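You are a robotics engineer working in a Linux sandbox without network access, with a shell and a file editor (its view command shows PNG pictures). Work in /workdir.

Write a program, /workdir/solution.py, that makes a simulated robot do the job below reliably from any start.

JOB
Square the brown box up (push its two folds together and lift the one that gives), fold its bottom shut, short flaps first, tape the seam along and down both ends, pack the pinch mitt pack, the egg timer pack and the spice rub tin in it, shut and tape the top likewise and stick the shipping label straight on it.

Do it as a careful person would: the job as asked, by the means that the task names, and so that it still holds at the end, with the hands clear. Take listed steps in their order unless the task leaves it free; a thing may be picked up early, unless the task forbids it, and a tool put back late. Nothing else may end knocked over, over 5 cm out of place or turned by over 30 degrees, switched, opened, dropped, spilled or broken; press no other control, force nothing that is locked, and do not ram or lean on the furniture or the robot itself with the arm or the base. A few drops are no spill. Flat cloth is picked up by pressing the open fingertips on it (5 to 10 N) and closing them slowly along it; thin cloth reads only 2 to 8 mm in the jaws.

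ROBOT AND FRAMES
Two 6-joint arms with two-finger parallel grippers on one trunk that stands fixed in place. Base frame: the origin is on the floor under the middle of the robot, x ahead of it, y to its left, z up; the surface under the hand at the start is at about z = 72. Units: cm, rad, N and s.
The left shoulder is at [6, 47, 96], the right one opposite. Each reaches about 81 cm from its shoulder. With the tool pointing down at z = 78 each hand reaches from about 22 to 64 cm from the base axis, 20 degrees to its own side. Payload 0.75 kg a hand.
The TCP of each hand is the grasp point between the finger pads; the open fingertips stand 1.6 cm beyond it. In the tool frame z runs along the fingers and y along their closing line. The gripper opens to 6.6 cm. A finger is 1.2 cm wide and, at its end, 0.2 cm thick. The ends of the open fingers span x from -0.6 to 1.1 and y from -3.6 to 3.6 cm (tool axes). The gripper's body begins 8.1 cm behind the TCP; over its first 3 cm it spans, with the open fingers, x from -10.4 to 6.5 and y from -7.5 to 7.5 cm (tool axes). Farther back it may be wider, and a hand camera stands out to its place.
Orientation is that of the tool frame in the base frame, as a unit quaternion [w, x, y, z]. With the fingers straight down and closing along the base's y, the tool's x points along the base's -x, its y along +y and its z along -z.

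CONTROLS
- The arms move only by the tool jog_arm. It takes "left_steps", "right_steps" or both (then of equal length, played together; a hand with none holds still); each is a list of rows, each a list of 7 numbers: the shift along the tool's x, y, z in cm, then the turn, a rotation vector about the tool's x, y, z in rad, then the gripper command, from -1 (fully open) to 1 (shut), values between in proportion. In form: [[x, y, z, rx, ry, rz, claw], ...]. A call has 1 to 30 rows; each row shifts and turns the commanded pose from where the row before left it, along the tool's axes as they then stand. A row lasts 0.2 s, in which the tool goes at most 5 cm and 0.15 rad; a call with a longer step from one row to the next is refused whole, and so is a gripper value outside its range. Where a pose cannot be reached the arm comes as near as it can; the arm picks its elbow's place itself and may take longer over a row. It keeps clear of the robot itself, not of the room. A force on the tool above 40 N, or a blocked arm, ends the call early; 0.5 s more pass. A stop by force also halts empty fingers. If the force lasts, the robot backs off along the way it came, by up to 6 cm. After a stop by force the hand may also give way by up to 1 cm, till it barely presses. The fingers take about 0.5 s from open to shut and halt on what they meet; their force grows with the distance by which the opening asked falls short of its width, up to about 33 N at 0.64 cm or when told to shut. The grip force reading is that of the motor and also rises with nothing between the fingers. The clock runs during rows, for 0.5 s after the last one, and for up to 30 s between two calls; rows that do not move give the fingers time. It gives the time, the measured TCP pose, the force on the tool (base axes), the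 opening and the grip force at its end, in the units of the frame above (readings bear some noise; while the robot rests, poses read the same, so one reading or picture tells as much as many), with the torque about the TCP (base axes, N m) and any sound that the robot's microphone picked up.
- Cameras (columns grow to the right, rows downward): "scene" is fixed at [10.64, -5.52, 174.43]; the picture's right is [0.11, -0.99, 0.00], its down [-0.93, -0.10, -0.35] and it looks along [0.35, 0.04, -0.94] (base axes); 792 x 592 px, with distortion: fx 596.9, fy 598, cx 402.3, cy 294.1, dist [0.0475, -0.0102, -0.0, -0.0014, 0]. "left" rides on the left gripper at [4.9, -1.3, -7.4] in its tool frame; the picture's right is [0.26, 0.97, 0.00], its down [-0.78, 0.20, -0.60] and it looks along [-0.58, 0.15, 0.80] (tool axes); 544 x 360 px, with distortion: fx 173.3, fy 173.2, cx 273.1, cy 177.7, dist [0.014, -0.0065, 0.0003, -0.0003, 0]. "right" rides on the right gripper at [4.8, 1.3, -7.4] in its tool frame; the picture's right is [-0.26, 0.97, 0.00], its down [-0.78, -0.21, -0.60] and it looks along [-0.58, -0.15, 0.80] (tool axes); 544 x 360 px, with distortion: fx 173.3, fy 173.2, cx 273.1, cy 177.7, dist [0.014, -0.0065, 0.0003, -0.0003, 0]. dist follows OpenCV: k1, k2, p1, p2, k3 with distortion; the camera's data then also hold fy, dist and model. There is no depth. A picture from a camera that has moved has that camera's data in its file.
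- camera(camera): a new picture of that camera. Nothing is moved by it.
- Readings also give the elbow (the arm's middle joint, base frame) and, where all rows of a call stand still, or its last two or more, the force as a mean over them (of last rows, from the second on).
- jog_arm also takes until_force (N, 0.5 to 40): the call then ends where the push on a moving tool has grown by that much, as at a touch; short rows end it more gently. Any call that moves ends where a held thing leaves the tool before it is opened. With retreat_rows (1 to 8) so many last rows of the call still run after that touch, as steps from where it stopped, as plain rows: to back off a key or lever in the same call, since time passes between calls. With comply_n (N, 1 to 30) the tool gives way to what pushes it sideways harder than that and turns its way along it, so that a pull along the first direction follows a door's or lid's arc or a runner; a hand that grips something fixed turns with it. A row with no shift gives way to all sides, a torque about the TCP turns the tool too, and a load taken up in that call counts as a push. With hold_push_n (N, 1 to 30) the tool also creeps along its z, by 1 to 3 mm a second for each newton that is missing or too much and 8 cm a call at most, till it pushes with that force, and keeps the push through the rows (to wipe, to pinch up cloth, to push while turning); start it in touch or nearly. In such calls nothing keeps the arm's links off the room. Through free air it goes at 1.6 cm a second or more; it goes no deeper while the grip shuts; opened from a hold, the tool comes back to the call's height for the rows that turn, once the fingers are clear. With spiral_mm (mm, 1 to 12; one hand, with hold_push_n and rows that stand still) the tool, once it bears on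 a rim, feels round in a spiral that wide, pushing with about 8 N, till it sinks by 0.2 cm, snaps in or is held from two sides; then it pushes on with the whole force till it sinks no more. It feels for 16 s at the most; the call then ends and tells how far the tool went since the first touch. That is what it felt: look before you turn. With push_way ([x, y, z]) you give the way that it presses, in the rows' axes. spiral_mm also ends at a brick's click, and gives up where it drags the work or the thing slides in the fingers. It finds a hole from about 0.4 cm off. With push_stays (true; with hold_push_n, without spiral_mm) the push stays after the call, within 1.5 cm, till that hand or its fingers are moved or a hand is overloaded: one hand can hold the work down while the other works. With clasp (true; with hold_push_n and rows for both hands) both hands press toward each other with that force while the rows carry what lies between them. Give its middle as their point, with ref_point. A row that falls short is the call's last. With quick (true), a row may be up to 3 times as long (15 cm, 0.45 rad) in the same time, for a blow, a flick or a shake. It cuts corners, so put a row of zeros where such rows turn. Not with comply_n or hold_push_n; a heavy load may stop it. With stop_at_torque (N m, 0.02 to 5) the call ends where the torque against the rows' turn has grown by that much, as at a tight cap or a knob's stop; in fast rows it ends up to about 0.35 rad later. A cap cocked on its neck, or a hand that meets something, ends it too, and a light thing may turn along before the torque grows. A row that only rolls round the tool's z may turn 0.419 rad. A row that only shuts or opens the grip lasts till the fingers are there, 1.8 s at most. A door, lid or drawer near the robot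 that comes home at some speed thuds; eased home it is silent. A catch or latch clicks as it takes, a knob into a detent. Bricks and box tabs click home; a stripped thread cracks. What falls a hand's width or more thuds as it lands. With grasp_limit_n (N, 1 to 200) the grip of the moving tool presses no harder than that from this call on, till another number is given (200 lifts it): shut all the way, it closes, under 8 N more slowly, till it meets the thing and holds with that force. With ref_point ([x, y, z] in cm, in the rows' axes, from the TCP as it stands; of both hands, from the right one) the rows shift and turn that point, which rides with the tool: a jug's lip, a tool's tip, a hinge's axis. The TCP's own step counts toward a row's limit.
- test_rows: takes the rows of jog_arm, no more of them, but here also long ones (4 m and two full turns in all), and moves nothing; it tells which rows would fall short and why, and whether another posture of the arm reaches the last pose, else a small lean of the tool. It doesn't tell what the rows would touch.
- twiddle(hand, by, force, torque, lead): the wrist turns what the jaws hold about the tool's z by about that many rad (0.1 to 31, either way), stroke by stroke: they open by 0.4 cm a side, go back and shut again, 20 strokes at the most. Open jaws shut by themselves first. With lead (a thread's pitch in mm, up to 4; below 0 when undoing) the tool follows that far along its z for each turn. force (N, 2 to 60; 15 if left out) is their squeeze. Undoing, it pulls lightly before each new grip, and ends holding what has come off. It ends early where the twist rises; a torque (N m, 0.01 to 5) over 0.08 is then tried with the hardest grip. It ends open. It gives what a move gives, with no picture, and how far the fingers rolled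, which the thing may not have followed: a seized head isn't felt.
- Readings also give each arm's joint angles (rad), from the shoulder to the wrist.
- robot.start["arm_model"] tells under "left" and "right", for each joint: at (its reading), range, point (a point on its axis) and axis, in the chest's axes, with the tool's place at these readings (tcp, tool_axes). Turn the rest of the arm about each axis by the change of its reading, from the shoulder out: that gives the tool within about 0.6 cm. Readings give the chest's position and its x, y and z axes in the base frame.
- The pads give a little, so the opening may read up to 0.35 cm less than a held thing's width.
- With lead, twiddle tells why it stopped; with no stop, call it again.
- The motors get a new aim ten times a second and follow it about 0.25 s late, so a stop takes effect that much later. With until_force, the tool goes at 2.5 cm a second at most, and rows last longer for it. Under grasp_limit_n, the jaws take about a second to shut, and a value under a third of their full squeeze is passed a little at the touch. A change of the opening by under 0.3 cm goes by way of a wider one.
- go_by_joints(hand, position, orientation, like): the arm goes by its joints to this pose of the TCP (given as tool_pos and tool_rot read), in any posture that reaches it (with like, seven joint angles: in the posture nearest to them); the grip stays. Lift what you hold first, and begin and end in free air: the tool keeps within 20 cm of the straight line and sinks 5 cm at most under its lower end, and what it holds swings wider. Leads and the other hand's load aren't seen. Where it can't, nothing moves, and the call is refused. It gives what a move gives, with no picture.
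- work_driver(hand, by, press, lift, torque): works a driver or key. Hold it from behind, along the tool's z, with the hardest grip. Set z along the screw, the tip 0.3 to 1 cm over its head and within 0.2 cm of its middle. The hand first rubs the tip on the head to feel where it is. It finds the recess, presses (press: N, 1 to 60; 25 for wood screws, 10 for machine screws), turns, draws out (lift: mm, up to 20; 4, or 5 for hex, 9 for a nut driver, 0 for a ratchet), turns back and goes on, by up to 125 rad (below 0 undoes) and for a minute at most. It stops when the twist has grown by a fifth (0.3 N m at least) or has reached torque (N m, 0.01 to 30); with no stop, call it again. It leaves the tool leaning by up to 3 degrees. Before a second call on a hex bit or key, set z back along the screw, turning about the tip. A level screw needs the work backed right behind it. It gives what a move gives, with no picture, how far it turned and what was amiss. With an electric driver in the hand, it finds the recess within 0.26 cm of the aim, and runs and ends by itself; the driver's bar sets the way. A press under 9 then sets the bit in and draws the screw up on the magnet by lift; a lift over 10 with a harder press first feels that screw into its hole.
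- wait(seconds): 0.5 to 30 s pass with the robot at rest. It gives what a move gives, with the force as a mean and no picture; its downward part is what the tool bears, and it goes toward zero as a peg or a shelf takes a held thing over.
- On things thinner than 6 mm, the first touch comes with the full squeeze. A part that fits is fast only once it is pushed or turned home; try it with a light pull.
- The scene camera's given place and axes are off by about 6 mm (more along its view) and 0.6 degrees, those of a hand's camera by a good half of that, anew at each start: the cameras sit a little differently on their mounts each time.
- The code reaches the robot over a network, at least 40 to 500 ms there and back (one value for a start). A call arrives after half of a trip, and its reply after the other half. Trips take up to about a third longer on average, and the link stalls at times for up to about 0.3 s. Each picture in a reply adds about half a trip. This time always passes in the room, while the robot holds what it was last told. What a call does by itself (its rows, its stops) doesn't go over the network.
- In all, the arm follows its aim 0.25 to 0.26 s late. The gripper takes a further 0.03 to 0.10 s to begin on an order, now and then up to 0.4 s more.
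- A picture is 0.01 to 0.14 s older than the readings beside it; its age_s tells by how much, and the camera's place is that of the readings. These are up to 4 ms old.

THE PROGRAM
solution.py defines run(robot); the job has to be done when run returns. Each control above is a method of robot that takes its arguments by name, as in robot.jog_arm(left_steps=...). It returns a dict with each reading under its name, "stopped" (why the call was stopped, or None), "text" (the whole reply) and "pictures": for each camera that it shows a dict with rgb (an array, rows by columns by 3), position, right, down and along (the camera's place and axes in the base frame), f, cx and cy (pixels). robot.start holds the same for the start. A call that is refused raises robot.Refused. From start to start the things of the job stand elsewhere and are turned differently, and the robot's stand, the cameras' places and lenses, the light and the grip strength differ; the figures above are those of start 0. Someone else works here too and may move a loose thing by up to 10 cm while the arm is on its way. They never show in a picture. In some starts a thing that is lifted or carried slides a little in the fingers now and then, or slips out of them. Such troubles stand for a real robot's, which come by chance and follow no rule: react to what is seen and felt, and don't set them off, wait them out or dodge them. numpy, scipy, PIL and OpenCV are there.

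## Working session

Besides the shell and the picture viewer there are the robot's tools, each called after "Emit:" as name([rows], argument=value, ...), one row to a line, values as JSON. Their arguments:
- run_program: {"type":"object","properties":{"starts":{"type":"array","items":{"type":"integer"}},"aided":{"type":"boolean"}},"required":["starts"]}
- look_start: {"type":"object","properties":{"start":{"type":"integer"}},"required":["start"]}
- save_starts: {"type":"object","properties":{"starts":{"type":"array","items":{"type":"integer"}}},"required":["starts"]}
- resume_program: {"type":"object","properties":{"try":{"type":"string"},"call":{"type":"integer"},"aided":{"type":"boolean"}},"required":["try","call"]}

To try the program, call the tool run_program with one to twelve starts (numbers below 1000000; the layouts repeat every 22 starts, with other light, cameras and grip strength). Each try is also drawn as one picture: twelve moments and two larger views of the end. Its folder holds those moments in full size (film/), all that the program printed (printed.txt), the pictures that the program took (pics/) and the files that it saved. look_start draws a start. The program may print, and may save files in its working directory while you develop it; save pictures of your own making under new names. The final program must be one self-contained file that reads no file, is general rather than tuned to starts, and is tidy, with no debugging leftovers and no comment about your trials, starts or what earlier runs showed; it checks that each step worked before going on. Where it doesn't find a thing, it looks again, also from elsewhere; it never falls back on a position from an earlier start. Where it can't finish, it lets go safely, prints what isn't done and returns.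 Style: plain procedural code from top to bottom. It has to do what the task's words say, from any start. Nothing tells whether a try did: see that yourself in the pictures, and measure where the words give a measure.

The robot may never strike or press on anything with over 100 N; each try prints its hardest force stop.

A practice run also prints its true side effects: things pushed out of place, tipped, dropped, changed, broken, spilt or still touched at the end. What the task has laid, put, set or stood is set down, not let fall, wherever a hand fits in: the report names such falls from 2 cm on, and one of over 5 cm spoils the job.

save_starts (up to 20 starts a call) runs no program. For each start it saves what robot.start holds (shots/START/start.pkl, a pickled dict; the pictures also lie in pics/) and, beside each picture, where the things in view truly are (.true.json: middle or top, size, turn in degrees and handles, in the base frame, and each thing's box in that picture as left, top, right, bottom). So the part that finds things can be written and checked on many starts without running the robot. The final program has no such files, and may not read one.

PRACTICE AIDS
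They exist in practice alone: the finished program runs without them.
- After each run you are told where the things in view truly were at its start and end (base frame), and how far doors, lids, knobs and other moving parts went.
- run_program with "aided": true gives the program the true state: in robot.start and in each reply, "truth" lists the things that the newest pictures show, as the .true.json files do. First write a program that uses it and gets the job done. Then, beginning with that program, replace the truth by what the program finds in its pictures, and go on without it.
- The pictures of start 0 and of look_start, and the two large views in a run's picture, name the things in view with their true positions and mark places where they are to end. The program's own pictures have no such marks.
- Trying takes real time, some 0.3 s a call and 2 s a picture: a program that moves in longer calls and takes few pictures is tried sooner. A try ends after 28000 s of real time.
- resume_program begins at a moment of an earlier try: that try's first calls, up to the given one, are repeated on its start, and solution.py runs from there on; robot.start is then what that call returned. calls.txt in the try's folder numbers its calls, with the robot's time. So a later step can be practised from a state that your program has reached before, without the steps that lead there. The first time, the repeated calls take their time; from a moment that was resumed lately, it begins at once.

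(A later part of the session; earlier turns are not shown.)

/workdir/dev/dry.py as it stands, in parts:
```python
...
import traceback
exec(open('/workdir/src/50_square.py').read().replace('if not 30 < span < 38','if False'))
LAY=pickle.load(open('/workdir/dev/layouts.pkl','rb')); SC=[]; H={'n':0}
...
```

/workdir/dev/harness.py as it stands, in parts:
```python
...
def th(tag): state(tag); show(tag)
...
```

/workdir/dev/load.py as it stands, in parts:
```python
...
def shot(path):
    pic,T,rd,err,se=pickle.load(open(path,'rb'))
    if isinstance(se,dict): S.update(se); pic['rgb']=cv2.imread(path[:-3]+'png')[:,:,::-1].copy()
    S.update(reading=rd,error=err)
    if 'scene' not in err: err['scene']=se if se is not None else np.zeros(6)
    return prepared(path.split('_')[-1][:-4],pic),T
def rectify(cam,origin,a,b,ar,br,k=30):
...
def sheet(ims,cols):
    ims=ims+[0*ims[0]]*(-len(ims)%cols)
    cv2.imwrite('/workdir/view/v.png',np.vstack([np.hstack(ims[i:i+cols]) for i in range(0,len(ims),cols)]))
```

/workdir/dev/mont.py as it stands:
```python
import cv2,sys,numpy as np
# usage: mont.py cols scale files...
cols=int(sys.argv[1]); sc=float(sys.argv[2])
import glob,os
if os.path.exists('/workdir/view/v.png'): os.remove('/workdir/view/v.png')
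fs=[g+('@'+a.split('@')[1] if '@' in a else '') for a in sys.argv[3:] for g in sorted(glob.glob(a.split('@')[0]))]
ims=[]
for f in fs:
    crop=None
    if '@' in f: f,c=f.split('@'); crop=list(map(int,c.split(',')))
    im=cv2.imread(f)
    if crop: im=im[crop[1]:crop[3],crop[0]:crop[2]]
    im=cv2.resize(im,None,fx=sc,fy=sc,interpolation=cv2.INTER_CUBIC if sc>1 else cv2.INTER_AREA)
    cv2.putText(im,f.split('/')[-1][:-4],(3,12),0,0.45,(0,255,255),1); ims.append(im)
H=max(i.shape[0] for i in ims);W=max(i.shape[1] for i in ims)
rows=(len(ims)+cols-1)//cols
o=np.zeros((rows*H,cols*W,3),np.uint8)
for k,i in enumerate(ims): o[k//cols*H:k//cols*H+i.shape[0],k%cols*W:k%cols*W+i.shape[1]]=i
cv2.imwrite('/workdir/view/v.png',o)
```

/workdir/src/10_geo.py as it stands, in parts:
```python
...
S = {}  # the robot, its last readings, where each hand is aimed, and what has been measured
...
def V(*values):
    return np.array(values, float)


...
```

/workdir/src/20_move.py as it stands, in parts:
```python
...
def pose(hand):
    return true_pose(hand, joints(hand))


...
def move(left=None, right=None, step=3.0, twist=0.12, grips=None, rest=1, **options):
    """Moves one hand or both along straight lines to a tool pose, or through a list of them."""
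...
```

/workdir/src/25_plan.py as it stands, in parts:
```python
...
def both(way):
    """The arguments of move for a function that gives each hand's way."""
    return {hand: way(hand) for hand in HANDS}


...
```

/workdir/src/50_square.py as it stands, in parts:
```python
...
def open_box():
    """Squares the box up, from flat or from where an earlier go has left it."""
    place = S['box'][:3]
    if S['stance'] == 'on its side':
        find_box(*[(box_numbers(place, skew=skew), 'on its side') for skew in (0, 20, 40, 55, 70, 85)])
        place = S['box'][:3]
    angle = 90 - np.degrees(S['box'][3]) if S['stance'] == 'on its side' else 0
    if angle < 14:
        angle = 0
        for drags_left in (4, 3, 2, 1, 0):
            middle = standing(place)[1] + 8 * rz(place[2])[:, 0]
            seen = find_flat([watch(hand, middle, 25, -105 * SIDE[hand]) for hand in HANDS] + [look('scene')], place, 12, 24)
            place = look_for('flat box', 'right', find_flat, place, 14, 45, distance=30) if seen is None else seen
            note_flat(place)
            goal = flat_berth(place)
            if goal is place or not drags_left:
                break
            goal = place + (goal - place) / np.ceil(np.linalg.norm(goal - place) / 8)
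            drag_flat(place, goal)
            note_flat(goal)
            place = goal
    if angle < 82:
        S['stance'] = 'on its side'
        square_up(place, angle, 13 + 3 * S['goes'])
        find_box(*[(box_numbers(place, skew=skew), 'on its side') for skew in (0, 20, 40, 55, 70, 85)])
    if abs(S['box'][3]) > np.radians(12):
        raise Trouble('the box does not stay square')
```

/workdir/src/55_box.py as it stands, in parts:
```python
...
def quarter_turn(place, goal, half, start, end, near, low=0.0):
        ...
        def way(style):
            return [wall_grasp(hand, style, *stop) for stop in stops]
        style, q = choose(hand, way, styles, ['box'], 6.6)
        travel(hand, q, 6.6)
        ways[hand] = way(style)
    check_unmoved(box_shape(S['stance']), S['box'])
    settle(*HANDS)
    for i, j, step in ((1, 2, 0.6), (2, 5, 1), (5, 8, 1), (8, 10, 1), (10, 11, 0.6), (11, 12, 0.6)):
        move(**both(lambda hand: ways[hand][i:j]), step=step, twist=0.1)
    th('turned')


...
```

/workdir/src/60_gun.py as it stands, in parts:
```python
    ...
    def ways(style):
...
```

```bash
cd /workdir && cat src/65_pack.py src/70_label.py src/90_run.py; cat dev/mk.sh; cat dev/harness.py 2>/dev/null || ls dev
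```

```text
# ---------------------------------------------------------------- packing

# Where each thing goes: how far across the box, how high, and the hand's lean. They stay clear of the short flaps' swing.
BERTHS = {'spice rub tin': (-3.8, 0.6, 29), 'egg timer pack': (3.8, 0.6, 28), 'pinch mitt pack': (-0.3, 4.5, 8)}


def thing_points(name, place):
    grid = V(*[(x, y, z) for x in (-0.5, 0, 0.5) for y in (-0.5, 0, 0.5) for z in (0, 1)])
    return grid * SIZES[name] @ rz(place[2]).T + place[[0, 1, 3]]


def thing_grasp(name, place, lean):
    """The tool pose that holds a thing by its long sides, the hand leaning toward the thing's heading."""
    toward = rz(place[2])[:, 0]
    return at_tip(V(place[0], place[1], place[3] + SIZES[name][2] - 2.1), frame(leaning(-toward, lean), np.cross(toward, UP)))


def best_grasp(hand, name, place, leans):
    """The ease of the best way for a hand to take a thing, the turn of the thing's heading for it, and the hand's lean."""
    blocks = room([name])
    return max((ease(hand, from_above(thing_grasp(name, place + V(0, 0, by, 0), lean)), blocks, 6.6)[0] - 0.002 * abs(lean), by, lean)
               for by in np.radians(range(0, 360, 30 if 'tin' in name else 180)) for lean in leans)


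def take_thing(hand, name, lean):
    """Picks a thing up, with this lean of the hand."""
    def grasp(place):
        score, by, _ = best_grasp(hand, name, place, [lean])
        if score <= 0:
            raise Trouble('the %s hand cannot get at the %s' % (hand, name))
        return thing_grasp(name, place + V(0, 0, by, 0), lean), place + V(0, 0, by, 0)

    def above(place):
        note_thing(name, place)
        return ease(hand, from_above(grasp(place)[0]), room([name]), 6.6)[1], 6.6

    tool, place = grasp(hover_over(name, hand, above, find_thing, S[name], name))
    move(**{hand: shifted(tool, UP * 3.5)}, step=1.5)
    settle(hand, within=0.12)
    move(**{hand: tool}, step=1)
    set_grip(hand, 0)
    show('at thing', [hand])
    check_grip(hand, name, SIZES[name][1] - 0.7, SIZES[name][1] + 0.3)
    del S['room'][name]
    S['held'][hand] = (thing_points(name, place) - tool[0]) @ tool[1]
    S['put back'][hand] = lambda: set_thing(hand, name, place, lean)
    move(**{hand: shifted(tool, UP * 8)}, step=1.5)
    check_grip(hand, name, SIZES[name][1] - 0.7, SIZES[name][1] + 0.3)


def set_thing(hand, name, place, lean, height=9):
    """Sets the held thing down, coming from a height."""
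    way = from_above(thing_grasp(name, place + V(0, 0, 0, 0.15), lean), height)
    travel(hand, ease(hand, way)[1])
    settle(hand)
    check_grip(hand, name, SIZES[name][1] - 0.7, SIZES[name][1] + 0.3)
    move(**{hand: shifted(way[1], UP * 1.5)}, step=1.5)
    move(**{hand: way[1]}, step=0.5)
    show('set', [hand])
    forget_load(hand)
    set_grip(hand, 6.6)
    note_thing(name, place)
    move(**{hand: way[0]}, step=1.5)


def relay_place(name):
    """A free place where the left hand can set a thing down and the right can take it, and the left hand's lean."""
    blocks, best = room([name]), (0, None, None)
    leans = {lean: best_grasp('left', name, S[name], [lean])[0] for lean in (0, 15, 30, 42, -15)}
    for x, y in sorted(itertools.product(range(30, 52, 3), range(-15, 13, 3)), key=lambda p: np.hypot(p[0] - 36, p[1] + 2)):
        for heading in np.radians(range(0, 360, 30)):
            spot = V(x, y, heading, TABLE)
            on_table = cv2.pointPolygonTest(S['known table'], (x, y), True) > 4
            if not on_table or clearance(thing_points(name, spot), room([name, 'table'])) < 1.5:
                continue
            takes = best_grasp('right', name, spot, [BERTHS[name][2]])[0]
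            for lean, picks in leans.items():
                if min(takes, picks) > best[0] + 0.03:
                    sets = ease('left', from_above(thing_grasp(name, spot, lean)), blocks, 6.6)[0]
                    best = max(best, (min(takes, picks, sets), spot, lean), key=lambda entry: entry[0])
        if best[0] > 0.48:
            break
    note('   relay', name, best)
    if best[1] is None:
        raise Trouble('there is no place to pass the %s on' % name)
    return best[1:]


def berth(name, box):
    """A thing's place in the box. The hand leans toward the box's middle."""
    middle, _, across = box_axes(box)
    side, height, _ = BERTHS[name]
    return V(*(middle + across * side)[:2], box[2] - np.sign(side) * np.pi / 2, TABLE + height)


def make_room_to_pack():
    """Slides the open box to the right, so that things can be passed from hand to hand on the table beside it."""
    def ease_at(place):
        ways = [from_above(thing_grasp(name, berth(name, place), BERTHS[name][2]), 21 - BERTHS[name][1]) for name in BERTHS]
        return min(ease('right', way, room(['box']), 6.6)[0] + 0.3 for way in ways)

    if S['goes']:
        find_box((S['box'], S['stance']))
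    tray = footprint(S['tray'], TRAY[0] / 2, TRAY[0] / 2, TRAY[1] / 2)[:, 1].min()
    bring_box(best_place(V(38, min(tray - 27, -17), 0), (36, 38), range(-32, -14), (0,), ease_at, 3.5), 2, 6)


def pack(name):
    """Puts a thing in the box; the left hand passes it on if the right cannot reach it."""
    lean = BERTHS[name][2]
    if S['goes']:
        find_box((S['box'], S['stance']))
        note_thing(name, look_for(name, HANDS[S[name][1] < 0], find_thing, S[name], 14, name))
    if best_grasp('right', name, S[name], [lean])[0] < 0.45:
        park('right')
        spot, left_lean = relay_place(name)
        take_thing('left', name, left_lean)
        set_thing('left', name, spot, left_lean)
    park('left')
    take_thing('right', name, lean)
    set_thing('right', name, berth(name, S['box']), lean, 21 - BERTHS[name][1])
    del S['room'][name]
    state('packed', 'right', 'scene')
    told(name, S[name])


# ---------------------------------------------------------------- the label

def label_grasp(point, heading, style):
    """The tool pose that pinches the near end of a label at a point, one finger above it and one below."""
    swing, side = style
    return at_tip(point, rz(heading) @ ry(np.radians(22)) @ frame(rz(np.radians(swing))[:, 0], UP * side))


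def peeling_way(place, style):
    R, middle = standing(place, LABEL_HEIGHT)
    pinch = label_grasp(middle - R[:, 0] * 4.3, place[2], style)
    return [shifted(pinch, -pinch[1][:, 2] * 5)] + [shifted(pinch, UP * up - R[:, 0] * back) for back, up in ((0, 0), (3, 1), (7, 3), (14, 8))]


def label_spot(side):
    """The middle of the label on the right (-1) or the left (1) flap."""
    middle, _, across = box_axes(S['box'])
    return middle + across * side * 3.9 + UP * (RIMS['upright'] + 0.1)


def laying_way(spot, heading, style):
    """Tool poses that lower the label's held end while its far end rests on the box."""
    along = rz(heading)[:, 0]
    return [label_grasp(spot + along * (5.7 - np.sqrt(10.2 ** 2 - h * h)) + UP * h, heading, style) for h in (7, 6, 5, 4, 3, 2, 1, 0.6)]


def take_label():
    """Pinches the label's free end with the left hand and peels it off the feeder."""
    def before(place):
        note_label(place)
        styles = [(swing, side) for swing in (-30, -38, -45, -20, -53) for side in (1, -1)]

        def way(style):
            return peeling_way(place, style) + laying_way(label_spot(0), S['box'][2], style)

        S['label style'], q = choose('left', way, styles, ['label', 'box'], 2.6)
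        return q, 2.6

    park('right')
    seen = look_for('label', 'left', find_label, S['label'], 12)
    way = peeling_way(hover_over('label', 'left', before, find_label, seen), S['label style'])
    move(left=way[1], step=0.8)
    settle('left')
    set_grip('left', 0)
    move(left=way[2:4], step=0.5)
    move(left=way[4], step=1)
    del S['room']['label']
    state('peeled', 'left', 'scene')


def stick_label():
    """Lays the label along the box and presses it on with the right hand."""
    _, along, across = box_axes(S['box'])
    side = -1 if ease('left', laying_way(label_spot(-1), S['box'][2], S['label style']))[0] > 0.3 else 1
    spot = label_spot(side)
    way = laying_way(spot, S['box'][2] + np.radians(2), S['label style'])
    move(left=way[0], step=2)
    settle('left')
    checkpoint('labelover')
    watch('right', spot + UP * 3, 20, -90)
    state('over', 'left', 'scene')

    def dab(ahead, height):
        return at_tip(spot + along * ahead + UP * height, frame(leaning(across, 25), along))

    move(left=way[1:], step=0.4)
    travel('right', dab(2.5, 5), 2.4)
    settle('right')
    press_down('right', dab(2.5, 0), 7)
    set_grip('left', 1.0)
    move(left=shifted(aim('left'), -along * 4 + UP * 0.8), step=0.3)
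    move(left=shifted(aim('left'), -along * 2 + across * 8 + UP * 6), step=1)
    park('left')
    for last, ahead in ((2.5, 0), (0, -3.4), (-3.4, 3.4)):
        move(right=[dab(last, 2), dab(ahead, 2)], step=1)
        press_down('right', dab(ahead, 0), 7)
    move(right=dab(3.4, 8), step=1)
    watch('right', spot, 18, -90)
    state('stuck', 'scene')
    told('label', V(*spot[:2], S['box'][2]))


# ---------------------------------------------------------------- the job

STEPS = (('find the flat box', measure_arms),
         ('find the other things', find_everything),
         ('square the box up', open_box),
         ('stand the box upside down', stand_upside_down),
         ('fold the short bottom flaps', fold_short_flaps),
         ('fold the long bottom flaps', fold_long_flaps),
         ('tape the bottom', tape_seam),
         ('turn the box on its end', stand_on_end),
         ('stand the box upright', stand_upright),
         ('make room for packing', make_room_to_pack),
         ('pack the spice rub tin', lambda: pack('spice rub tin')),
         ('pack the egg timer pack', lambda: pack('egg timer pack')),
         ('pack the pinch mitt pack', lambda: pack('pinch mitt pack')),
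         ('fold the short top flaps', fold_short_flaps),
         ('fold the long top flaps', fold_long_flaps),
         ('tape the top', tape_seam),
         ('peel the label off', take_label),
         ('stick the label on', stick_label))


def succeeds(action):
    """Runs an action and tells whether it went through; prints what was amiss."""
    try:
        action()
    except (Trouble, S['robot'].Refused) as trouble:
        print('Trouble:', trouble)
        note('TROUBLE', H['n'], trouble, [(f.name, f.lineno) for f in traceback.extract_tb(sys.exc_info()[2])[2:]])
        return False
    return True


def draw_back(hand):
    """Opens a hand that carries nothing, and takes it back and up from what it touches."""
    take_stock(hand)
    if hand in S['put back'] and gap(hand) < 0.5:
        forget_load(hand)
    if hand not in S['held']:
        set_grip(hand, min(6.6, gap(hand) + 1.5))
    p, R = aim(hand)
    back = p - R[:, 2] * 3 * (hand not in S['held']) + UP * 2
    for goal in (back + UP * 10, back + UP * 5, back):
        if follow(hand, straight({hand: (p, R)}, {hand: [(goal, R)]}, 1.5, 0.1)[hand], S['aim'][hand]):
            return move(**{hand: [(back, R), (goal, R)]}, step=1.5)


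def back_off():
    """Gets both hands clear and puts back what they hold."""
    for hand in HANDS:
        succeeds(lambda: draw_back(hand))
    for hand in sorted(HANDS, key=lambda hand: hand in S['put back']):
        succeeds(S['put back'].get(hand, lambda: None))
        succeeds(lambda: park(hand))


def let_go(hand):
    """Lowers what a hand still holds until it rests on something, and lets go of it."""
    touch(hand, UP * (TABLE + 1 - tip(hand)[2]), 5)
    forget_load(hand)
    set_grip(hand, 6.6)
    draw_back(hand)
    park(hand)


def run(robot):
    begin(robot)
    for number, (what, step) in enumerate(STEPS):
        for S['goes'] in range(3):
            if succeeds(step):
                break
            back_off()
        else:
            for hand in list(S['held']):
                succeeds(lambda: let_go(hand))
            print('Not done:', '; '.join(what for what, _ in STEPS[number:]))
            return
    for hand in HANDS:
        succeeds(lambda: park(hand))
    print('The box is packed, taped and labelled.')
#!/bin/bash
# mk.sh first last patience [checkpoint.pkl] [experiment.py]
cd /workdir; cat src/*.py dev/harness.py $5 > solution.py
echo "FIRST, LAST, PATIENCE = $1, $2, $3" >> solution.py
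if [ -n "$4" ]; then echo "RESUME = '/workdir/$4'" >> solution.py; python3 -c "import pickle; print('call', pickle.load(open('$4','rb'))[0])"; else echo "RESUME = None" >> solution.py; fi
python3 -m py_compile solution.py


# ======== development harness ========
import pickle, sys, traceback, time
np.set_printoptions(precision=2, suppress=True, linewidth=170)
LOG = open('log.txt', 'w'); H = dict(n=0, pic=0, truth={}, all={}, t0=time.process_time())
def note(*a, **k): print(*a, file=LOG, **k); LOG.flush()
def bare(): return {k: v for k, v in S.items() if k not in ('robot', 'reading', 'pictures', 'put back')}
class Proxy:
    def __init__(s, r): s.r = r; s.start = r.start; s.Refused = r.Refused
    def __getattr__(s, k):
        def f(**a):
            r = getattr(s.r, k)(**a); H['n'] += 1
            if r.get('truth'): H['truth'] = {t['name']: t for t in r['truth']}
            if k == 'camera':
                H['pic'] = H['n']; H['last'] = r['pictures'][a['camera']]; H['all'].update({n: dict(t, call=H['n']) for n, t in H['truth'].items()})
                pic = dict(H['last'], rgb=cv2.imencode('.png', H['last']['rgb'])[1]) if 0 else {x: y for x, y in H['last'].items() if x != 'rgb'}
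                pickle.dump((pic, H['truth'], {x: y for x, y in S['reading'].items() if x not in ('pictures', 'text', 'truth')}, S['error'], bare()), open('%04d_%s.pkl' % (H['n'], a['camera']), 'wb'))
                cv2.imwrite('%04d_%s.png' % (H['n'], a['camera']), H['last']['rgb'][:, :, ::-1])
            else:
                x = [l for l in r['text'].split('\n') if not l.startswith(('clock', 'left_', 'right_', 'chest', 'left joints', 'right joints', 'truth', 'stops so'))]
                if x: note('   call', H['n'], [l[:200] for l in x])
            return r
        return f
def show(tag='', hands=HANDS):
    for h in hands:
        p, R = pose(h); a = aim(h)
        note('%s [%d] %s tip' % (tag, H['n'], h[0]), tip(h), 'lag', p - a[0], np.round(np.degrees(rotvec(R @ a[1].T))), 'F', np.round(force(h)), 'gap', gap(h))
def hinges(T): return ' '.join('%s:%.0f' % (''.join(w[0] for w in n.split()[2:]), t['now']) for n, t in sorted(T.items()) if 'now' in t)
def state(tag, *cams):
    T = {}
    for c in cams or ('scene',):
        S['robot'].camera(camera=c); T.update(H['truth'])
    b = T.get('brown box'); note('# %s [%d] t%.0f' % (tag, H['n'], S['reading']['clock']), hinges(T), '|', b and (b['centre'], b['yaw'], b['tilt']))
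    H['T'] = T
    return T
def th(tag): state(tag); show(tag)
TRUE_NAMES = {'tray': 'prize tray', 'gun': 'red tape gun', 'label': 'shipping label', 'leaflet': 'box leaflet', 'flat': 'brown box'}
def true_place(name, T, place):
    if name == 'box':
        g = lambda n: V(*T['brown box' + n]['centre']) if 'brown box' + n in T else None
        l, r, b, f = g(' left wall'), g(' right wall'), g(' back wall'), g('')
        ends, sides = l is not None and r is not None, b is not None and f is not None
        if ends and abs(l[2] - r[2]) < 9: c, d = (l + r) / 2, r - l; a = np.arctan2(d[1], d[0])
        elif sides: c, d = (b + f) / 2, b - f; a = np.arctan2(d[1], d[0]) + np.pi / 2
        else: return None
        return V(c[0], c[1], place[2] + wrap(2 * (a - place[2])) / 2)
    t = T.get(TRUE_NAMES.get(name, name))
    if t: return V(*t['centre'][:2], place[2] + wrap(4 * (np.radians(t['yaw']) - place[2])) / 4)
def told(name, place, *scores):
    T = {n: t for n, t in H['all'].items() if t['call'] > H['n'] - 7}; true = true_place(name, T, place)
    deg = lambda p: np.r_[p[:2], np.degrees(p[2])]
    note('   saw [%d]' % H['n'], name, deg(place), np.degrees(place[3:]).round() if name == 'box' else '', 'ERR', true is not None and deg(place[:3] - true), V(*scores), hinges(T) if name == 'box' else '')
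def checkpoint(name):
    pickle.dump((H['n'], bare(), sorted(S['put back'])), open('cp_%s.pkl' % name, 'wb')); note('CHECKPOINT', name, H['n'])
def logged(number, what, step):
    def f():
        if not S['goes']: checkpoint(str(number))
        note('=== %d %s go %d call %d t%.0f cpu %.0f' % (number, what, S['goes'], H['n'], S['reading']['clock'], time.process_time() - H['t0']))
        if H.get('troubles', 0) + S['goes'] > PATIENCE: raise SystemError('out of patience')
        H['troubles'] = H.get('troubles', 0) + (S['goes'] > 0)
        step()
    return f
_run, _begin = run, begin
def run(robot):
    global STEPS, begin
    _begin(Proxy(robot)); begin = lambda robot: None
    STEPS = [(what, logged(i, what, step)) for i, (what, step) in enumerate(STEPS)][FIRST:LAST + 1]
    if RESUME:
        H['n'], d, back = pickle.load(open(RESUME, 'rb')); S.update(d)
        if 'right' in back: S['put back']['right'] = lay_gun
    try:
        if 'experiment' in globals(): experiment()
        _run(robot); checkpoint(str(LAST + 1))
    except Exception:
        note(traceback.format_exc())
    note('END call %d t%.0f cpu %.0f' % (H['n'], S['reading']['clock'], time.process_time() - H['t0']))
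```

```bash
cd /workdir && grep -n "=== 6" -A 32 runs/080_start3/log.txt | cut -c1-220; echo ......; grep -n "=== 15" -A 24 runs/080_start3/log.txt | cut -c1-220 | head -70; sed -n '560,575p' runs/080_start3/calls.txt | cut -c1-200
```

```text
80:=== 6 tape the bottom go 0 call 225 t544 cpu 23
81-   saw [227] gun [ 42.4  -48.63  -5.3 ]  ERR [-0.    0.47  0.7 ] [0.92 0.97] 
82-   choose right (np.float64(0.98), -12)
83-   saw [230] gun [ 43.23 -48.72  -5.24]  ERR [0.83 0.38 0.76] [0.96 0.95] 
84-   choose right (np.float64(0.98), -12)
85-gun [234] r tip [ 37.91 -49.82  72.58] lag [ 0.2  -0.1   0.13] [ 0. -0. -0.] F [-7.  1.  8.] gap 2.19
86-# before handover [242] t585 bbf:46 btf:2 bw:92 fbf:52 ftf:-1 lbf:93 ltf:0 lw:88 rbf:91 rw:88 | ([39.9, -22.6, 85.1], 2.0, 90)
87-both [245] l tip [ 35.02 -11.54 125.42] lag [0.27 0.06 0.04] [-0.  0.  0.] F [-8.  8. -0.] gap 2.2
88-both [245] r tip [ 35.73  -7.42 118.76] lag [-0.16  0.12 -0.07] [-0. -1.  0.] F [ 3.  3. -9.] gap 2.17
89-deep [251] l tip [ 35.01   0.57 125.52] lag [0.27 0.17 0.14] [-0.  0. -0.] F [ 11. -10.   4.] gap 4.98
90-deep [251] r tip [ 35.75  -4.37 118.65] lag [-0.14  0.13 -0.22] [-1.  1.  0.] F [2. 3. 1.] gap 1.47
91-   gun slip [0.67 0.14 0.27] [-0.3  -0.05  1.29] 0.63 ERR [ 0.83  0.37 -0.29]
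92-(-16, 0, 5) [260] roller a -16.04 z 0.07 y 0.44 F [2. 1. 1.] 1.47
93-   choose left (np.float64(0.99), (25, 90, 30))
94-     unmoved 0.82 0.82 [0. 0. 0.]
95-(-16, -4.5, 5) [270] roller a -15.95 z -4.44 y 0.37 F [-2.  0.  1.] 1.46
96-   call 273 ['heard: rip']
97-(-13.6, -4.5, 5, 6) [273] roller a -13.40 z -4.67 y 0.15 F [13.  3. -7.] 1.55
98-   call 274 ['heard: rip, rip']
99-(-13.6, -0.8, 5, 6, 2) [274] roller a -12.41 z 0.13 y 0.47 F [12.  1. -7.] 1.56
100-(-11.5, np.float64(0.6662120405586507), 15, 0.5) [275] roller a -11.28 z 0.57 y -0.03 F [21.  7. -6.] 1.45
101-   call 276 ['heard: rip, rip, rip']
102-(-2, 1.2, 15, 0.5, -11) [276] roller a -0.99 z 0.44 y -0.39 F [15.  5. -1.] 1.45
103-   call 280 ['heard: rip, rip, rip']
104-   call 281 ['heard: rip']
105-(11.5, 1.2, 30, 0.5, -7) [281] roller a 13.24 z 0.09 y -0.39 F [12.  7. -6.] 1.44
106-(13.6, -0.5, 50) [282] roller a 13.54 z 0.02 y -0.08 F [1. 1. 4.] 1.44
107-(13.6, -5.5, 50, -6, -1) [283] roller a 11.79 z -4.25 y -0.66 F [-1.  1.  4.] 1.44
108-   call 284 ['heard: snap']
109-(13.6, -5.5, 34, -3) [284] roller a 12.16 z -4.77 y -0.44 F [ -1.   1. -15.] 1.44
110-(18, 5, 20) [285] roller a 17.91 z 5.20 y -0.19 F [  2.   2. -13.] 1.44
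111-# taped [287] t694 bbf:90 bw:92 fbf:90 ftf:0 lbf:93 ltf:0 lw:88 rbf:91 rtf:0 rw:88 | ([40.7, -22.6, 85.1], 3.0, 90)
112-taped [287] l tip [39.62  0.46 97.35] lag [0.33 0.03 0.06] [ 0.  0. -0.] F [ 12. -12.  -3.] gap 2.98
......
205:=== 15 tape the top go 0 call 546 t1309 cpu 42
206-   saw [548] gun [ 42.52 -48.31  -3.9 ]  ERR [-0.08  0.49  1.1 ] [0.93 0.97] 
207-   choose right (np.float64(0.98), -12)
208-   saw [550] gun [ 43.38 -48.42  -4.01]  ERR [0.78 0.38 0.99] [0.96 0.96] 
209-   choose right (np.float64(0.98), -12)
210-gun [555] r tip [ 38.02 -49.56  72.39] lag [ 0.13 -0.02 -0.05] [ 0. -0.  0.] F [-0. -0. -4.] gap 2.02
211-# before handover [563] t1348 btf:45 bw:92 ftf:51 ltf:91 rtf:92 rw:88 | ([41.3, -22.9, 77.2], -179.0, 90)
212-both [566] l tip [ 35.06 -11.44 125.53] lag [0.29 0.16 0.15] [-0.  1.  1.] F [  9. -11.   2.] gap 2.2
213-both [566] r tip [ 35.78  -7.4  118.9 ] lag [-0.12  0.15  0.07] [ 0. -1.  0.] F [-5. -2. -4.] gap 2.01
214-deep [573] l tip [ 34.84   0.56 125.54] lag [0.09 0.16 0.15] [-0.  0. -0.] F [11. -8.  2.] gap 5.0
215-deep [573] r tip [ 33.94  -2.99 117.57] lag [-1.89  1.51 -1.27] [-2.  1.  3.] F [-1. -0. -1.] gap 1.98
216-   gun slip [ 0.03 -1.62  0.05] [ 0.05  0.1  -0.3 ] 0.27 ERR [ 0.98 -0.08  1.05]
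217-TROUBLE 583 the tape gun does not sit in the hand as it should [('tape_seam', 1922), ('line_gun_up', 1874)]
218-   choose right (np.float64(0.98), -12)
219-laid [592] r tip [ 37.09 -50.15  72.18] lag [-0.13 -0.39 -0.27] [-0.  0. -1.] F [ 1. -1.  5.] gap 1.8
220-   saw [597] gun [ 42.24 -49.14  -5.73]  ERR [-0.06  0.46  0.27] [0.93 0.96] 
221:=== 15 tape the top go 1 call 598 t1435 cpu 43
222-   saw [600] gun [ 42.22 -49.17  -5.83]  ERR [-0.08  0.43  0.17] [0.94 0.97] 
223-   choose right (np.float64(0.98), -12)
224-   saw [604] gun [ 43.13 -49.31  -5.97]  ERR [0.83 0.29 0.03] [0.99 0.95] 
225-   choose right (np.float64(0.98), -12)
226-gun [608] r tip [ 37.67 -50.18  72.51] lag [0.06 0.05 0.06] [ 0. -0. -0.] F [-8.  1.  5.] gap 2.17
227-# before handover [616] t1471 btf:45 bw:92 ftf:51 ltf:91 rtf:92 rw:88 | ([41.3, -22.9, 77.2], -179.0, 90)
228-both [618] l tip [ 35.23 -11.56 125.41] lag [0.46 0.04 0.03] [0. 0. 1.] F [-5.  8. -1.] gap 2.19
229-both [618] r tip [ 35.84  -7.41 118.94] lag [-0.06  0.14  0.11] [ 0. -0. -0.] F [-5. -3. -4.] gap 2.17
230-deep [625] l tip [ 34.75   0.58 125.34] lag [ 0.01  0.18 -0.04] [ 0.  0. -0.] F [ 9. -9.  1.] gap 5.02
231-deep [625] r tip [ 33.65  -3.12 118.61] lag [-2.16  1.38 -0.25] [-1.  0.  3.] F [2. 2. 0.] gap 2.42
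232-TROUBLE 625 the tape gun is not properly in the right hand [('tape_seam', 1921), ('deepen_grip', 1790), ('check_grip', 399)]
233-   choose right (np.float64(0.98), -12)
234-laid [632] r tip [ 36.8  -49.9   72.17] lag [-0.42 -0.14 -0.29] [ 0.  1. -1.] F [ 2. -1. 12.] gap 1.84
235-   saw [637] gun [ 42.08 -48.95  -5.11]  ERR [0.08 0.45 0.89] [0.91 0.96] 
236:=== 15 tape the top go 2 call 638 t1526 cpu 44
237-Traceback (most recent call last):
238-  File "solution.py", line 2290, in run
239-    _run(robot); checkpoint(str(LAST + 1))
240-    ~~~~^^^^^^^
241-  File "solution.py", line 2206, in run
242-    if succeeds(step):
243-       ~~~~~~~~^^^^^^
244-  File "solution.py", line 2162, in succeeds
245-    action()
246-    ~~~~~~^^
247-  File "solution.py", line 2276, in f
248-    if H.get('troubles', 0) + S['goes'] > PATIENCE: raise SystemError('out of patience')
249-                                                    ^^^^^^^^^^^^^^^^^^^^^^^^^^^^^^^^^^^^
250-SystemError: out of patience
251-
252-END call 638 t1526 cpu 44
560 1343.2 s jog_arm
561 1348.2 s jog_arm
562 1348.6 s camera
563 1349.0 s camera
564 1351.4 s jog_arm
565 1352.6 s jog_arm
566 1354.6 s jog_arm
567 1356.2 s jog_arm
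568 1358.0 s jog_arm
569 1359.2 s jog_arm
570 1360.4 s jog_arm
571 1363.0 s jog_arm
572 1364.8 s jog_arm
573 1367.0 s jog_arm
574 1368.7 s jog_arm
575 1370.1 s jog_arm
```

```bash
cd /workdir && cat dev/t53.py; cat dev/load.py; ls runs/080_start3/*.png | sed 's/.*\///' | tr '\n' ' '
```

```text
exec(open('/workdir/dev/load.py').read())
ims=[]
for f in ['0212_left','0229_left','0232_left','0236_left','0233_scene','0238_scene']:
    c,T=shot('/workdir/runs/079_start3/'+f+'.pkl'); p,R=pose('right'); g=S['gun grip']; G=R@g[1].T; at=p-G@g[0]
    t=T.get('red tape gun'); print(f,t and (V(*t['centre'])-at)@G, t and (t['yaw'],t['tilt']))
    sh=joined(outline([(TAPE_ROLL,G,at),(TAPE_END,G,at)]),outline([(HANDLE,G,at)]))
    ims.append(overlay(c,sh,lambda c:np.maximum(ORANGE(c),RED(c)),420,1.15))
sheet(ims,3)
import glob,pickle,json,sys,time
for f in sorted(glob.glob('/workdir/src/*.py')): exec(compile(open(f).read(),f,'exec'))
np.set_printoptions(precision=2, suppress=True, linewidth=170)
def TT(st):
    T={}
    for s in (st,(st+22)%44):
        if s>39: continue
        for c in ('left','right','scene'):
            for t in json.load(open(f'/workdir/shots/{s}/pics/000_{c}.true.json'))['things']: T.setdefault(t['name'],t)
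    return T
class FakeRobot: pass
def fake(st):
    r=FakeRobot(); r.start=pickle.load(open(f'/workdir/shots/{st}/start.pkl','rb')); S.clear(); begin(r); return r
def shot(path):
    pic,T,rd,err,se=pickle.load(open(path,'rb'))
    if isinstance(se,dict): S.update(se); pic['rgb']=cv2.imread(path[:-3]+'png')[:,:,::-1].copy()
    S.update(reading=rd,error=err)
    if 'scene' not in err: err['scene']=se if se is not None else np.zeros(6)
    return prepared(path.split('_')[-1][:-4],pic),T
def rectify(cam,origin,a,b,ar,br,k=30):
    u,v=np.meshgrid(np.arange(ar[0],ar[1],1/k),np.arange(br[1],br[0],-1/k))
    im=cv2.remap(cam['rgb'],*[np.ascontiguousarray(x) for x in np.moveaxis(project(cam,origin+u[...,None]*a+v[...,None]*b).astype(np.float32),-1,0)],cv2.INTER_CUBIC)[:,:,::-1].copy()
    for x in range(int(np.ceil(ar[0])),int(ar[1])+1):
        for y in range(int(np.ceil(br[0])),int(br[1])+1):
            cv2.circle(im,(int((x-ar[0])*k),int((br[1]-y)*k)),2 if x%5==0 and y%5==0 else 1,(255,255,0) if x%5==0 or y%5==0 else (0,200,0),-1)
        if x%5==0: cv2.putText(im,str(x),(int((x-ar[0])*k),12),0,0.45,(255,0,0))
    for y in range(int(np.ceil(br[0])),int(br[1])+1):
        if y%5==0: cv2.putText(im,str(y),(0,int((br[1]-y)*k)),0,0.45,(255,0,0))
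    return im
def note(*a): pass
def told(*a): pass
def true_flat(T):
    if 'brown box' in T: b=T['brown box']; return V(*b['centre'][:2],np.radians(b['yaw']))
    scene=prepared('scene',S['robot'].start['pictures']['scene'])
    return fit_edges([scene], flat_shape, search_flat(scene), (3, 3, 0.1), card_mask, (12, 8, 5, 3, 2))[0]
def true_room(T):
    for n in SIZES:
        t=T[n]; note_thing(n,V(*t['centre'][:2],np.radians(t['yaw']),72.4))
    if 'prize tray' in T:
        t=T['prize tray']; S['room']['tray']=[block(t['centre'],t['size'],rz(np.radians(t['yaw'])))]
    t=T['shipping label']; h=np.radians(t['yaw']+90); S['room']['feeder']=[block(V(*t['centre'])+rz(h)[:,0]*2.6-UP*3.8,(11.8,12,7.5),rz(h))]
    if 'red tape gun' in T: t = T['red tape gun']; note_gun(V(*t['centre'][:2], np.radians(t['yaw'])))
    t=T.get('box leaflet')
    if t: S['room']['leaflet']=[block(t['centre'],t['size'],rz(np.radians(t['yaw'])))]
    else: del S['room']['leaflet']
def RUN(st): return sorted(glob.glob(f'/workdir/runs/*_start{st}/truth.pk'))[-1][:-9]
def TR(st): return pickle.load(open(RUN(st)+'/truth.pk','rb'))
HAVE=sorted({int(f.split('start')[1].split('/')[0]) for f in glob.glob('/workdir/runs/*/truth.pk')})
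def overlay(cam,shape,tone,size=260,pad=1.25):
    P,Tg,O,seen=shape; use=seen(cam)&((P-cam['position'])@cam['along']>2); px=project(cam,P)
    tgt,nrm,good,free=find_edges(cam,P,Tg,O,2,tone(cam).astype(np.float32),cam['free'])
    hit=good&(np.abs(((px-tgt)*nrm).sum(1))<1)
    q=np.clip(px[use],0,cam['rgb'].shape[1::-1]) if use.any() else V((0,0),(100,100)); c=(q.max(0)+q.min(0))/2; k=size/max((q.max(0)-q.min(0)).max()*pad,30)
    im=cam['rgb'][:,:,::-1].copy(); im[cam['free']<0.5]//=2
    im=cv2.warpAffine(im,V((k,0,size/2-k*c[0]),(0,k,size/2-k*c[1])),(size,size),flags=cv2.INTER_CUBIC)
    for p,h,f in zip(px[use],hit[use],free[use]): cv2.circle(im,((p-c)*k+size/2).astype(int).tolist(),1,(0,255,0) if h else (255,0,255) if f else (255,128,0),-1)
    return im
def sheet(ims,cols):
    ims=ims+[0*ims[0]]*(-len(ims)%cols)
    cv2.imwrite('/workdir/view/v.png',np.vstack([np.hstack(ims[i:i+cols]) for i in range(0,len(ims),cols)]))
0003_scene.png 0005_left.png 0007_left.png 0009_left.png 0012_left.png 0015_left.png 0017_left.png 0020_right.png 0022_right.png 0024_right.png 0026_right.png 0028_right.png 0030_right.png 0033_right.png 0034_scene.png 0036_right.png 0039_left.png 0041_left.png 0042_scene.png 0044_left.png 0047_left.png 0049_right.png 0050_scene.png 0053_left.png 0054_right.png 0055_scene.png 0063_left.png 0065_right.png 0066_scene.png 0071_left.png 0072_right.png 0073_scene.png 0085_scene.png 0092_scene.png 0105_scene.png 0109_left.png 0111_right.png 0112_scene.png 0117_left.png 0118_right.png 0119_scene.png 0127_scene.png 0131_left.png 0133_right.png 0134_scene.png 0137_left.png 0139_right.png 0140_scene.png 0142_left.png 0143_right.png 0144_scene.png 0154_left.png 0156_right.png 0157_scene.png 0161_left.png 0162_right.png 0163_scene.png 0175_scene.png 0179_left.png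 0181_right.png 0182_scene.png 0184_left.png 0185_right.png 0186_scene.png 0194_left.png 0196_right.png 0197_scene.png 0200_left.png 0201_right.png 0202_scene.png 0218_scene.png 0222_left.png 0224_right.png 0225_scene.png 0227_right.png 0230_right.png 0241_left.png 0242_scene.png 0257_left.png 0259_left.png 0264_left.png 0265_right.png 0266_scene.png 0287_scene.png 0295_right.png 0297_left.png 0299_right.png 0300_scene.png 0305_left.png 0306_right.png 0307_scene.png 0315_scene.png 0319_left.png 0321_right.png 0322_scene.png 0327_left.png 0328_right.png 0329_scene.png 0337_scene.png 0341_left.png 0343_right.png 0344_scene.png 0346_left.png 0347_right.png 0348_scene.png 0356_left.png 0358_right.png 0359_scene.png 0364_left.png 0381_right.png 0392_right.png 0393_scene.png 0397_left.png 0413_right.png 0426_right.png 0427_scene.png 0431_left.png 0448_right.png 0462_right.png 0463_scene.png 0465_left.png 0466_right.png 0467_scene.png 0475_left.png 0477_right.png 0478_scene.png 0483_left.png 0484_right.png 0485_scene.png 0496_scene.png 0500_left.png 0502_right.png 0503_scene.png 0505_left.png 0506_right.png 0507_scene.png 0515_left.png 0517_right.png 0518_scene.png 0521_left.png 0522_right.png 0523_scene.png 0539_scene.png 0543_left.png 0545_right.png 0546_scene.png 0548_right.png 0550_right.png 0562_left.png 0563_scene.png 0579_left.png 0583_left.png 0597_right.png 0600_right.png 0604_right.png 0615_left.png 0616_scene.png 0637_right.png film.png 
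```

```bash
cd /workdir && cat > dev/t60.py <<'E'
exec(open('/workdir/dev/load.py').read())
ims=[]
for f in ['0241_left','0562_left','0615_left']:
    c,T=shot('/workdir/runs/080_start3/'+f+'.pkl'); p,R=pose('right'); g=S['gun grip']; G=R@g[1].T; at=p-G@g[0]
    t=T.get('red tape gun'); print(f,t and (V(*t['centre'])-at)@G, t and (t['yaw'],t['tilt']))
    ims.append(rectify(c,at+G[:,2]*-2.8,G[:,1],-G[:,0],(-10,8),(-12,12),26))
sheet(ims,3)
E
python3 dev/t60.py
```

```text
0241_left [-1.21 -0.    0.49] (-1.0, 90)
0562_left [-1.04 -0.03  0.57] (7.0, 91)
0615_left [-0.97  0.    0.41] (5.0, 91)
```

View /workdir/view/v.png

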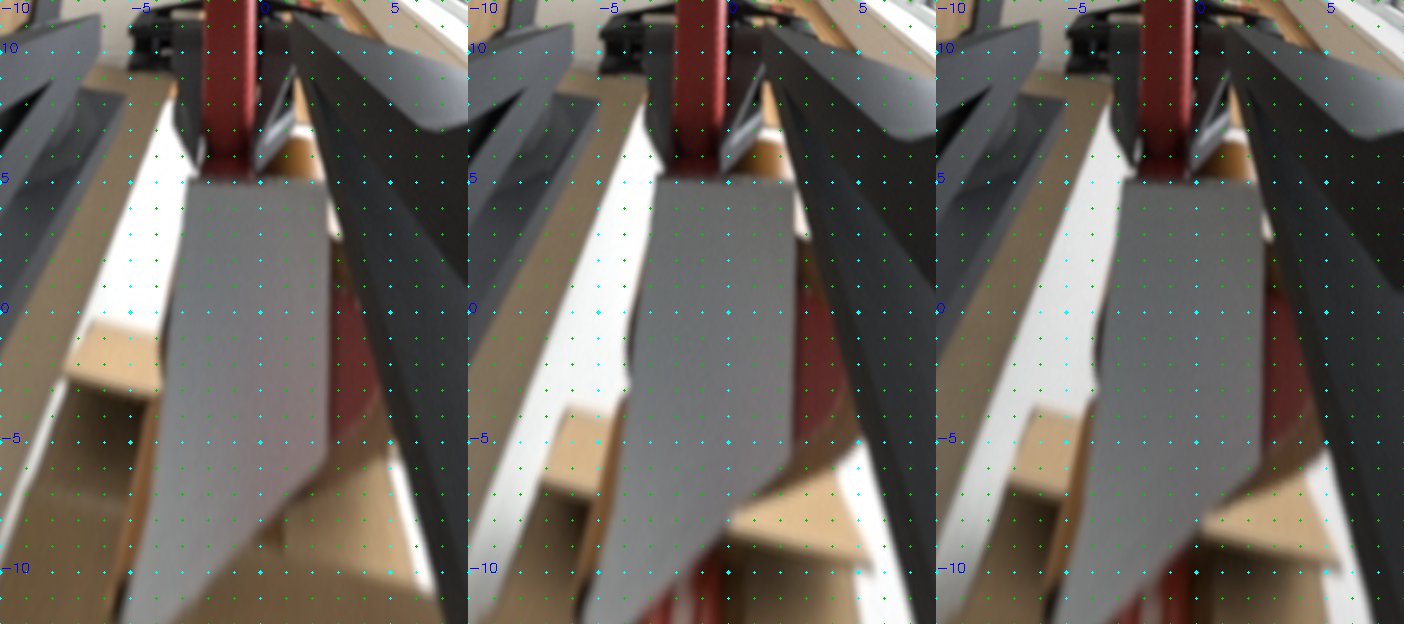

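```bash
cd /workdir && for r in 080_start3 080_start6 078_start3; do echo "#### $r"; grep -n "=== 3" -B 4 -A 14 runs/$r/log.txt | cut -c1-200 | head -24; done; python3 dev/mont.py 3 0.8 runs/080_start3/0117_left.png runs/080_start3/0118_right.png runs/080_start3/0119_scene.png@130,100,674,460 runs/080_start3/0131_left.png runs/080_start3/0133_right.png runs/080_start3/0127_scene.png@130,100,674,460
```

```text
#### 080_start3
37-over [105] l tip [ 29.7   34.86 102.07] lag [-0.07  0.27  0.06] [ 0.  0. -0.] F [ 4. -4.  1.] gap 0.0
38-over [105] r tip [40.91 -9.47 84.13] lag [ 0.51 -0.94 -0.53] [-1.  1. -1.] F [-10. -17.  22.] gap 5.11
39-   saw [112] box [ 40.53 -12.86 -81.26] [-5.  3.  3.  0.  4.] ERR [ 0.28 -0.61  0.01] [0.84 0.56 0.14 0.16 0.16 0.12] bbf:0 btf:0 bw:86 fbf:1 ftf:0 lbf:0 ltf:0 lw:94 rbf:0 rtf:0 rw:94
40-CHECKPOINT 3 112
41:=== 3 stand the box upside down go 0 call 112 t238 cpu 12
42-   place 0.99 [ 38. -13.] -88.0
43-   choose left (np.float64(0.98), (24, 0, -1))
44-   choose right (np.float64(0.98), (40, 0, 1))
45-     unmoved 0.95 0.95 [0. 0. 0.]
46-# turned [127] t272 bbf:0 btf:0 bw:114 fbf:1 ftf:2 lbf:0 ltf:0 lw:66 rbf:1 rtf:0 rw:66 | ([37.9, -16.0, 85.1], -43.0, 90)
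47-turned [127] l tip [40.02  2.35 85.95] lag [ 0.16 -0.2  -0.01] [-0.  0. -0.] F [12. -8. -9.] gap 6.59
48-turned [127] r tip [ 41.13 -28.22  85.87] lag [ 0.2   0.17 -0.08] [-0. -0.  0.] F [11.  2. -7.] gap 6.6
49-   saw [134] box [ 43.14 -13.69 -60.88] [ 2.  0.  8. -3.  1.] ERR [ -2.26  -0.89 -17.21] [0.21 0.1 ] bbf:0 bw:114 fbf:1 ftf:2 lbf:0 ltf:0 lw:66 rbf:1 rtf:0 rw:66
50-   saw [140] box [ 44.26 -10.5  -43.52] [ 6.  1.  1. 12.  1.] ERR [-1.14  2.3   0.15] [0.6  0.21] bbf:0 bw:114 fbf:1 ftf:2 lbf:0 ltf:0 lw:66 rbf:1 rtf:0 rw:66
51-CHECKPOINT 4 140
52-=== 4 fold the short bottom flaps go 0 call 140 t308 cpu 15
53-   place 0.99 [ 38. -11.] -88.0
54-   choose right (np.float64(1.0), 1)
55-     unmoved 0.73 0.71 [0.  0.  0.1]
#### 080_start6
42-over [127] l tip [ 30.22  34.35 101.95] lag [-0.15 -0.17 -0.17] [-0.  0.  0.] F [ 5. -3.  1.] gap 0.0
43-over [127] r tip [40.68 -4.48 84.45] lag [ 0.38 -0.51 -0.26] [-0.  0. -1.] F [-2. -7. 25.] gap 5.05
44-   saw [134] box [ 41.87  -8.78 -94.73] [-4.  2.  1.  1.  1.] ERR [ 0.27 -0.48 -0.01] [0.87 0.7  0.26 0.21 0.16 0.07] bbf:0 btf:0 bw:86 fbf:1 lbf:0 ltf:0 lw:94 rbf:0 rtf:0 rw:94
45-CHECKPOINT 3 134
46:=== 3 stand the box upside down go 0 call 134 t311 cpu 14
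47-   place 0.98 [ 38. -10.] -88.0
48-   choose left (np.float64(0.94), (40, 0, 1))
49-   choose right (np.float64(0.97), (40, 0, 1))
50-     unmoved 0.97 0.97 [0. 0. 0.]
51-# turned [147] t344 bbf:0 btf:0 bw:114 fbf:1 lbf:0 ltf:0 lw:66 rbf:1 rtf:0 rw:66 | ([33.1, -10.1, 85.1], -69.0, 90)
52-turned [147] l tip [39.87  5.3  86.03] lag [ 0.01 -0.25  0.08] [-0. -0. -0.] F [13. -8. -8.] gap 6.6
53-turned [147] r tip [ 41.07 -25.21  85.93] lag [ 0.14  0.18 -0.02] [-0.  0.  0.] F [12.  2. -8.] gap 6.61
54-   saw [152] box [ 41.08  -7.22 -69.26] [ 1.  3. -2. 10. -4.] ERR [-0.22  3.28  0.07] [0.49 0.19] bbf:0 btf:0 bw:114 fbf:1 ftf:0 lbf:0 ltf:0 lw:66 rbf:1 rtf:0 rw:66
55-   saw [158] box [ 41.43  -7.39 -68.38] [-0.  4. -3.  7.  3.] ERR [0.13 3.11 0.95] [0.36 0.22] bbf:0 btf:0 bw:114 fbf:1 ftf:0 lbf:0 ltf:0 lw:66 rbf:1 rtf:0 rw:66
56-TROUBLE 158 the box is not to be seen as it should stand [('stand_upside_down', 1558), ('turn_box', 1553), ('find_box', 1096)]
57:=== 3 stand the box upside down go 1 call 164 t395 cpu 17
58-Traceback (most recent call last):
59-  File "solution.py", line 2290, in run
60-    _run(robot); checkpoint(str(LAST + 1))
61-    ~~~~^^^^^^^
62-  File "solution.py", line 2206, in run
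63-    if succeeds(step):
64-       ~~~~~~~~^^^^^^
65-  File "solution.py", line 2162, in succeeds
#### 078_start3
37-over [101] l tip [ 29.55  34.52 101.84] lag [-0.21 -0.08 -0.15] [-0.  0. -0.] F [ 4. -1.  0.] gap 0.0
38-over [101] r tip [40.75 -8.81 84.13] lag [ 0.75 -0.96 -0.49] [-1.  0. -2.] F [-10. -18.  22.] gap 5.08
39-   saw [108] box [ 40.66 -12.37 -79.86] [-4.  1.  1.  0.  2.] ERR [ 0.16 -0.27 -0.25] [0.84 0.55 0.13 0.15 0.11 0.12] bbf:0 btf:0 bw:86 fbf:1 ftf:0 lbf:0 ltf:0 lw:94 rbf:0 rtf:0 rw:94
40-CHECKPOINT 3 108
41:=== 3 stand the box upside down go 0 call 108 t235 cpu 14
42-   place 0.99 [ 38. -12.] -88.0
43-   choose left (np.float64(0.98), (24, 0, -1))
44-   choose right (np.float64(0.98), (40, 0, 1))
45-     unmoved 0.95 0.95 [0. 0. 0.]
46-# turned [123] t270 bbf:0 btf:1 bw:94 fbf:1 ftf:0 lbf:0 ltf:0 lw:86 rbf:0 rtf:0 rw:86 | ([30.2, -11.9, 85.1], -88.0, 90)
47-turned [123] l tip [39.92  3.51 85.97] lag [ 0.06 -0.04  0.02] [ 0.  0. -0.] F [10. -8. -9.] gap 6.61
48-turned [123] r tip [ 40.79 -27.46  85.98] lag [-0.15 -0.08  0.03] [ 0. -0.  0.] F [12.  2. -7.] gap 6.63
49-   saw [130] box [ 38.7  -12.08 -88.3 ] [ 4.  4. -1.  2.  2.] ERR [ 0.35  0.12 -0.41] [0.83 0.13] bbf:0 btf:1 bw:94 fbf:1 ftf:0 lbf:0 ltf:0 lw:86 rbf:0 rtf:0 rw:86
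50-CHECKPOINT 4 130
51-=== 4 fold the short bottom flaps go 0 call 130 t286 cpu 16
52-   choose left (np.float64(0.99), 1)
53-   choose right (np.float64(0.99), 1)
54-     unmoved 0.94 0.94 [0. 0. 0.]
55-# folded [147] t323 bbf:0 btf:-1 bw:90 fbf:-2 ftf:3 lbf:151 ltf:0 lw:90 rbf:147 rtf:0 rw:90 | ([30.5, -12.6, 85.1], -89.0, 90)
```

View /workdir/view/v.png

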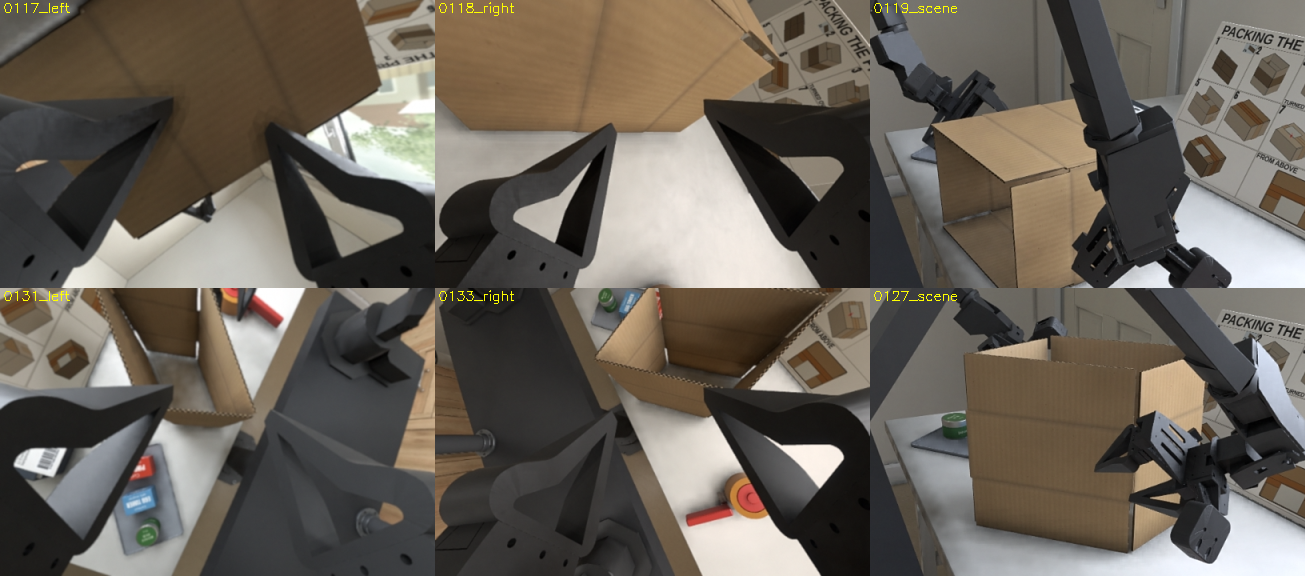

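```bash
cd /workdir && python3 - <<'E'
import re
p='src/55_box.py'; s=open(p).read()
s=s.replace("""        move(**both(lambda hand: ways[hand][i:j]), step=step, twist=0.1)
    th('turned')""","""        move(**both(lambda hand: ways[hand][i:j]), step=step, twist=0.1)
        th('turn %d' % j)""")
open(p,'w').write(s)
p='src/50_square.py'; s=open(p).read()
s=s.replace("13 + 3 * S['goes']","15 + 3 * S['goes']")
open(p,'w').write(s)
E
dev/mk.sh 0 3 2
```

```text
(no output)
```

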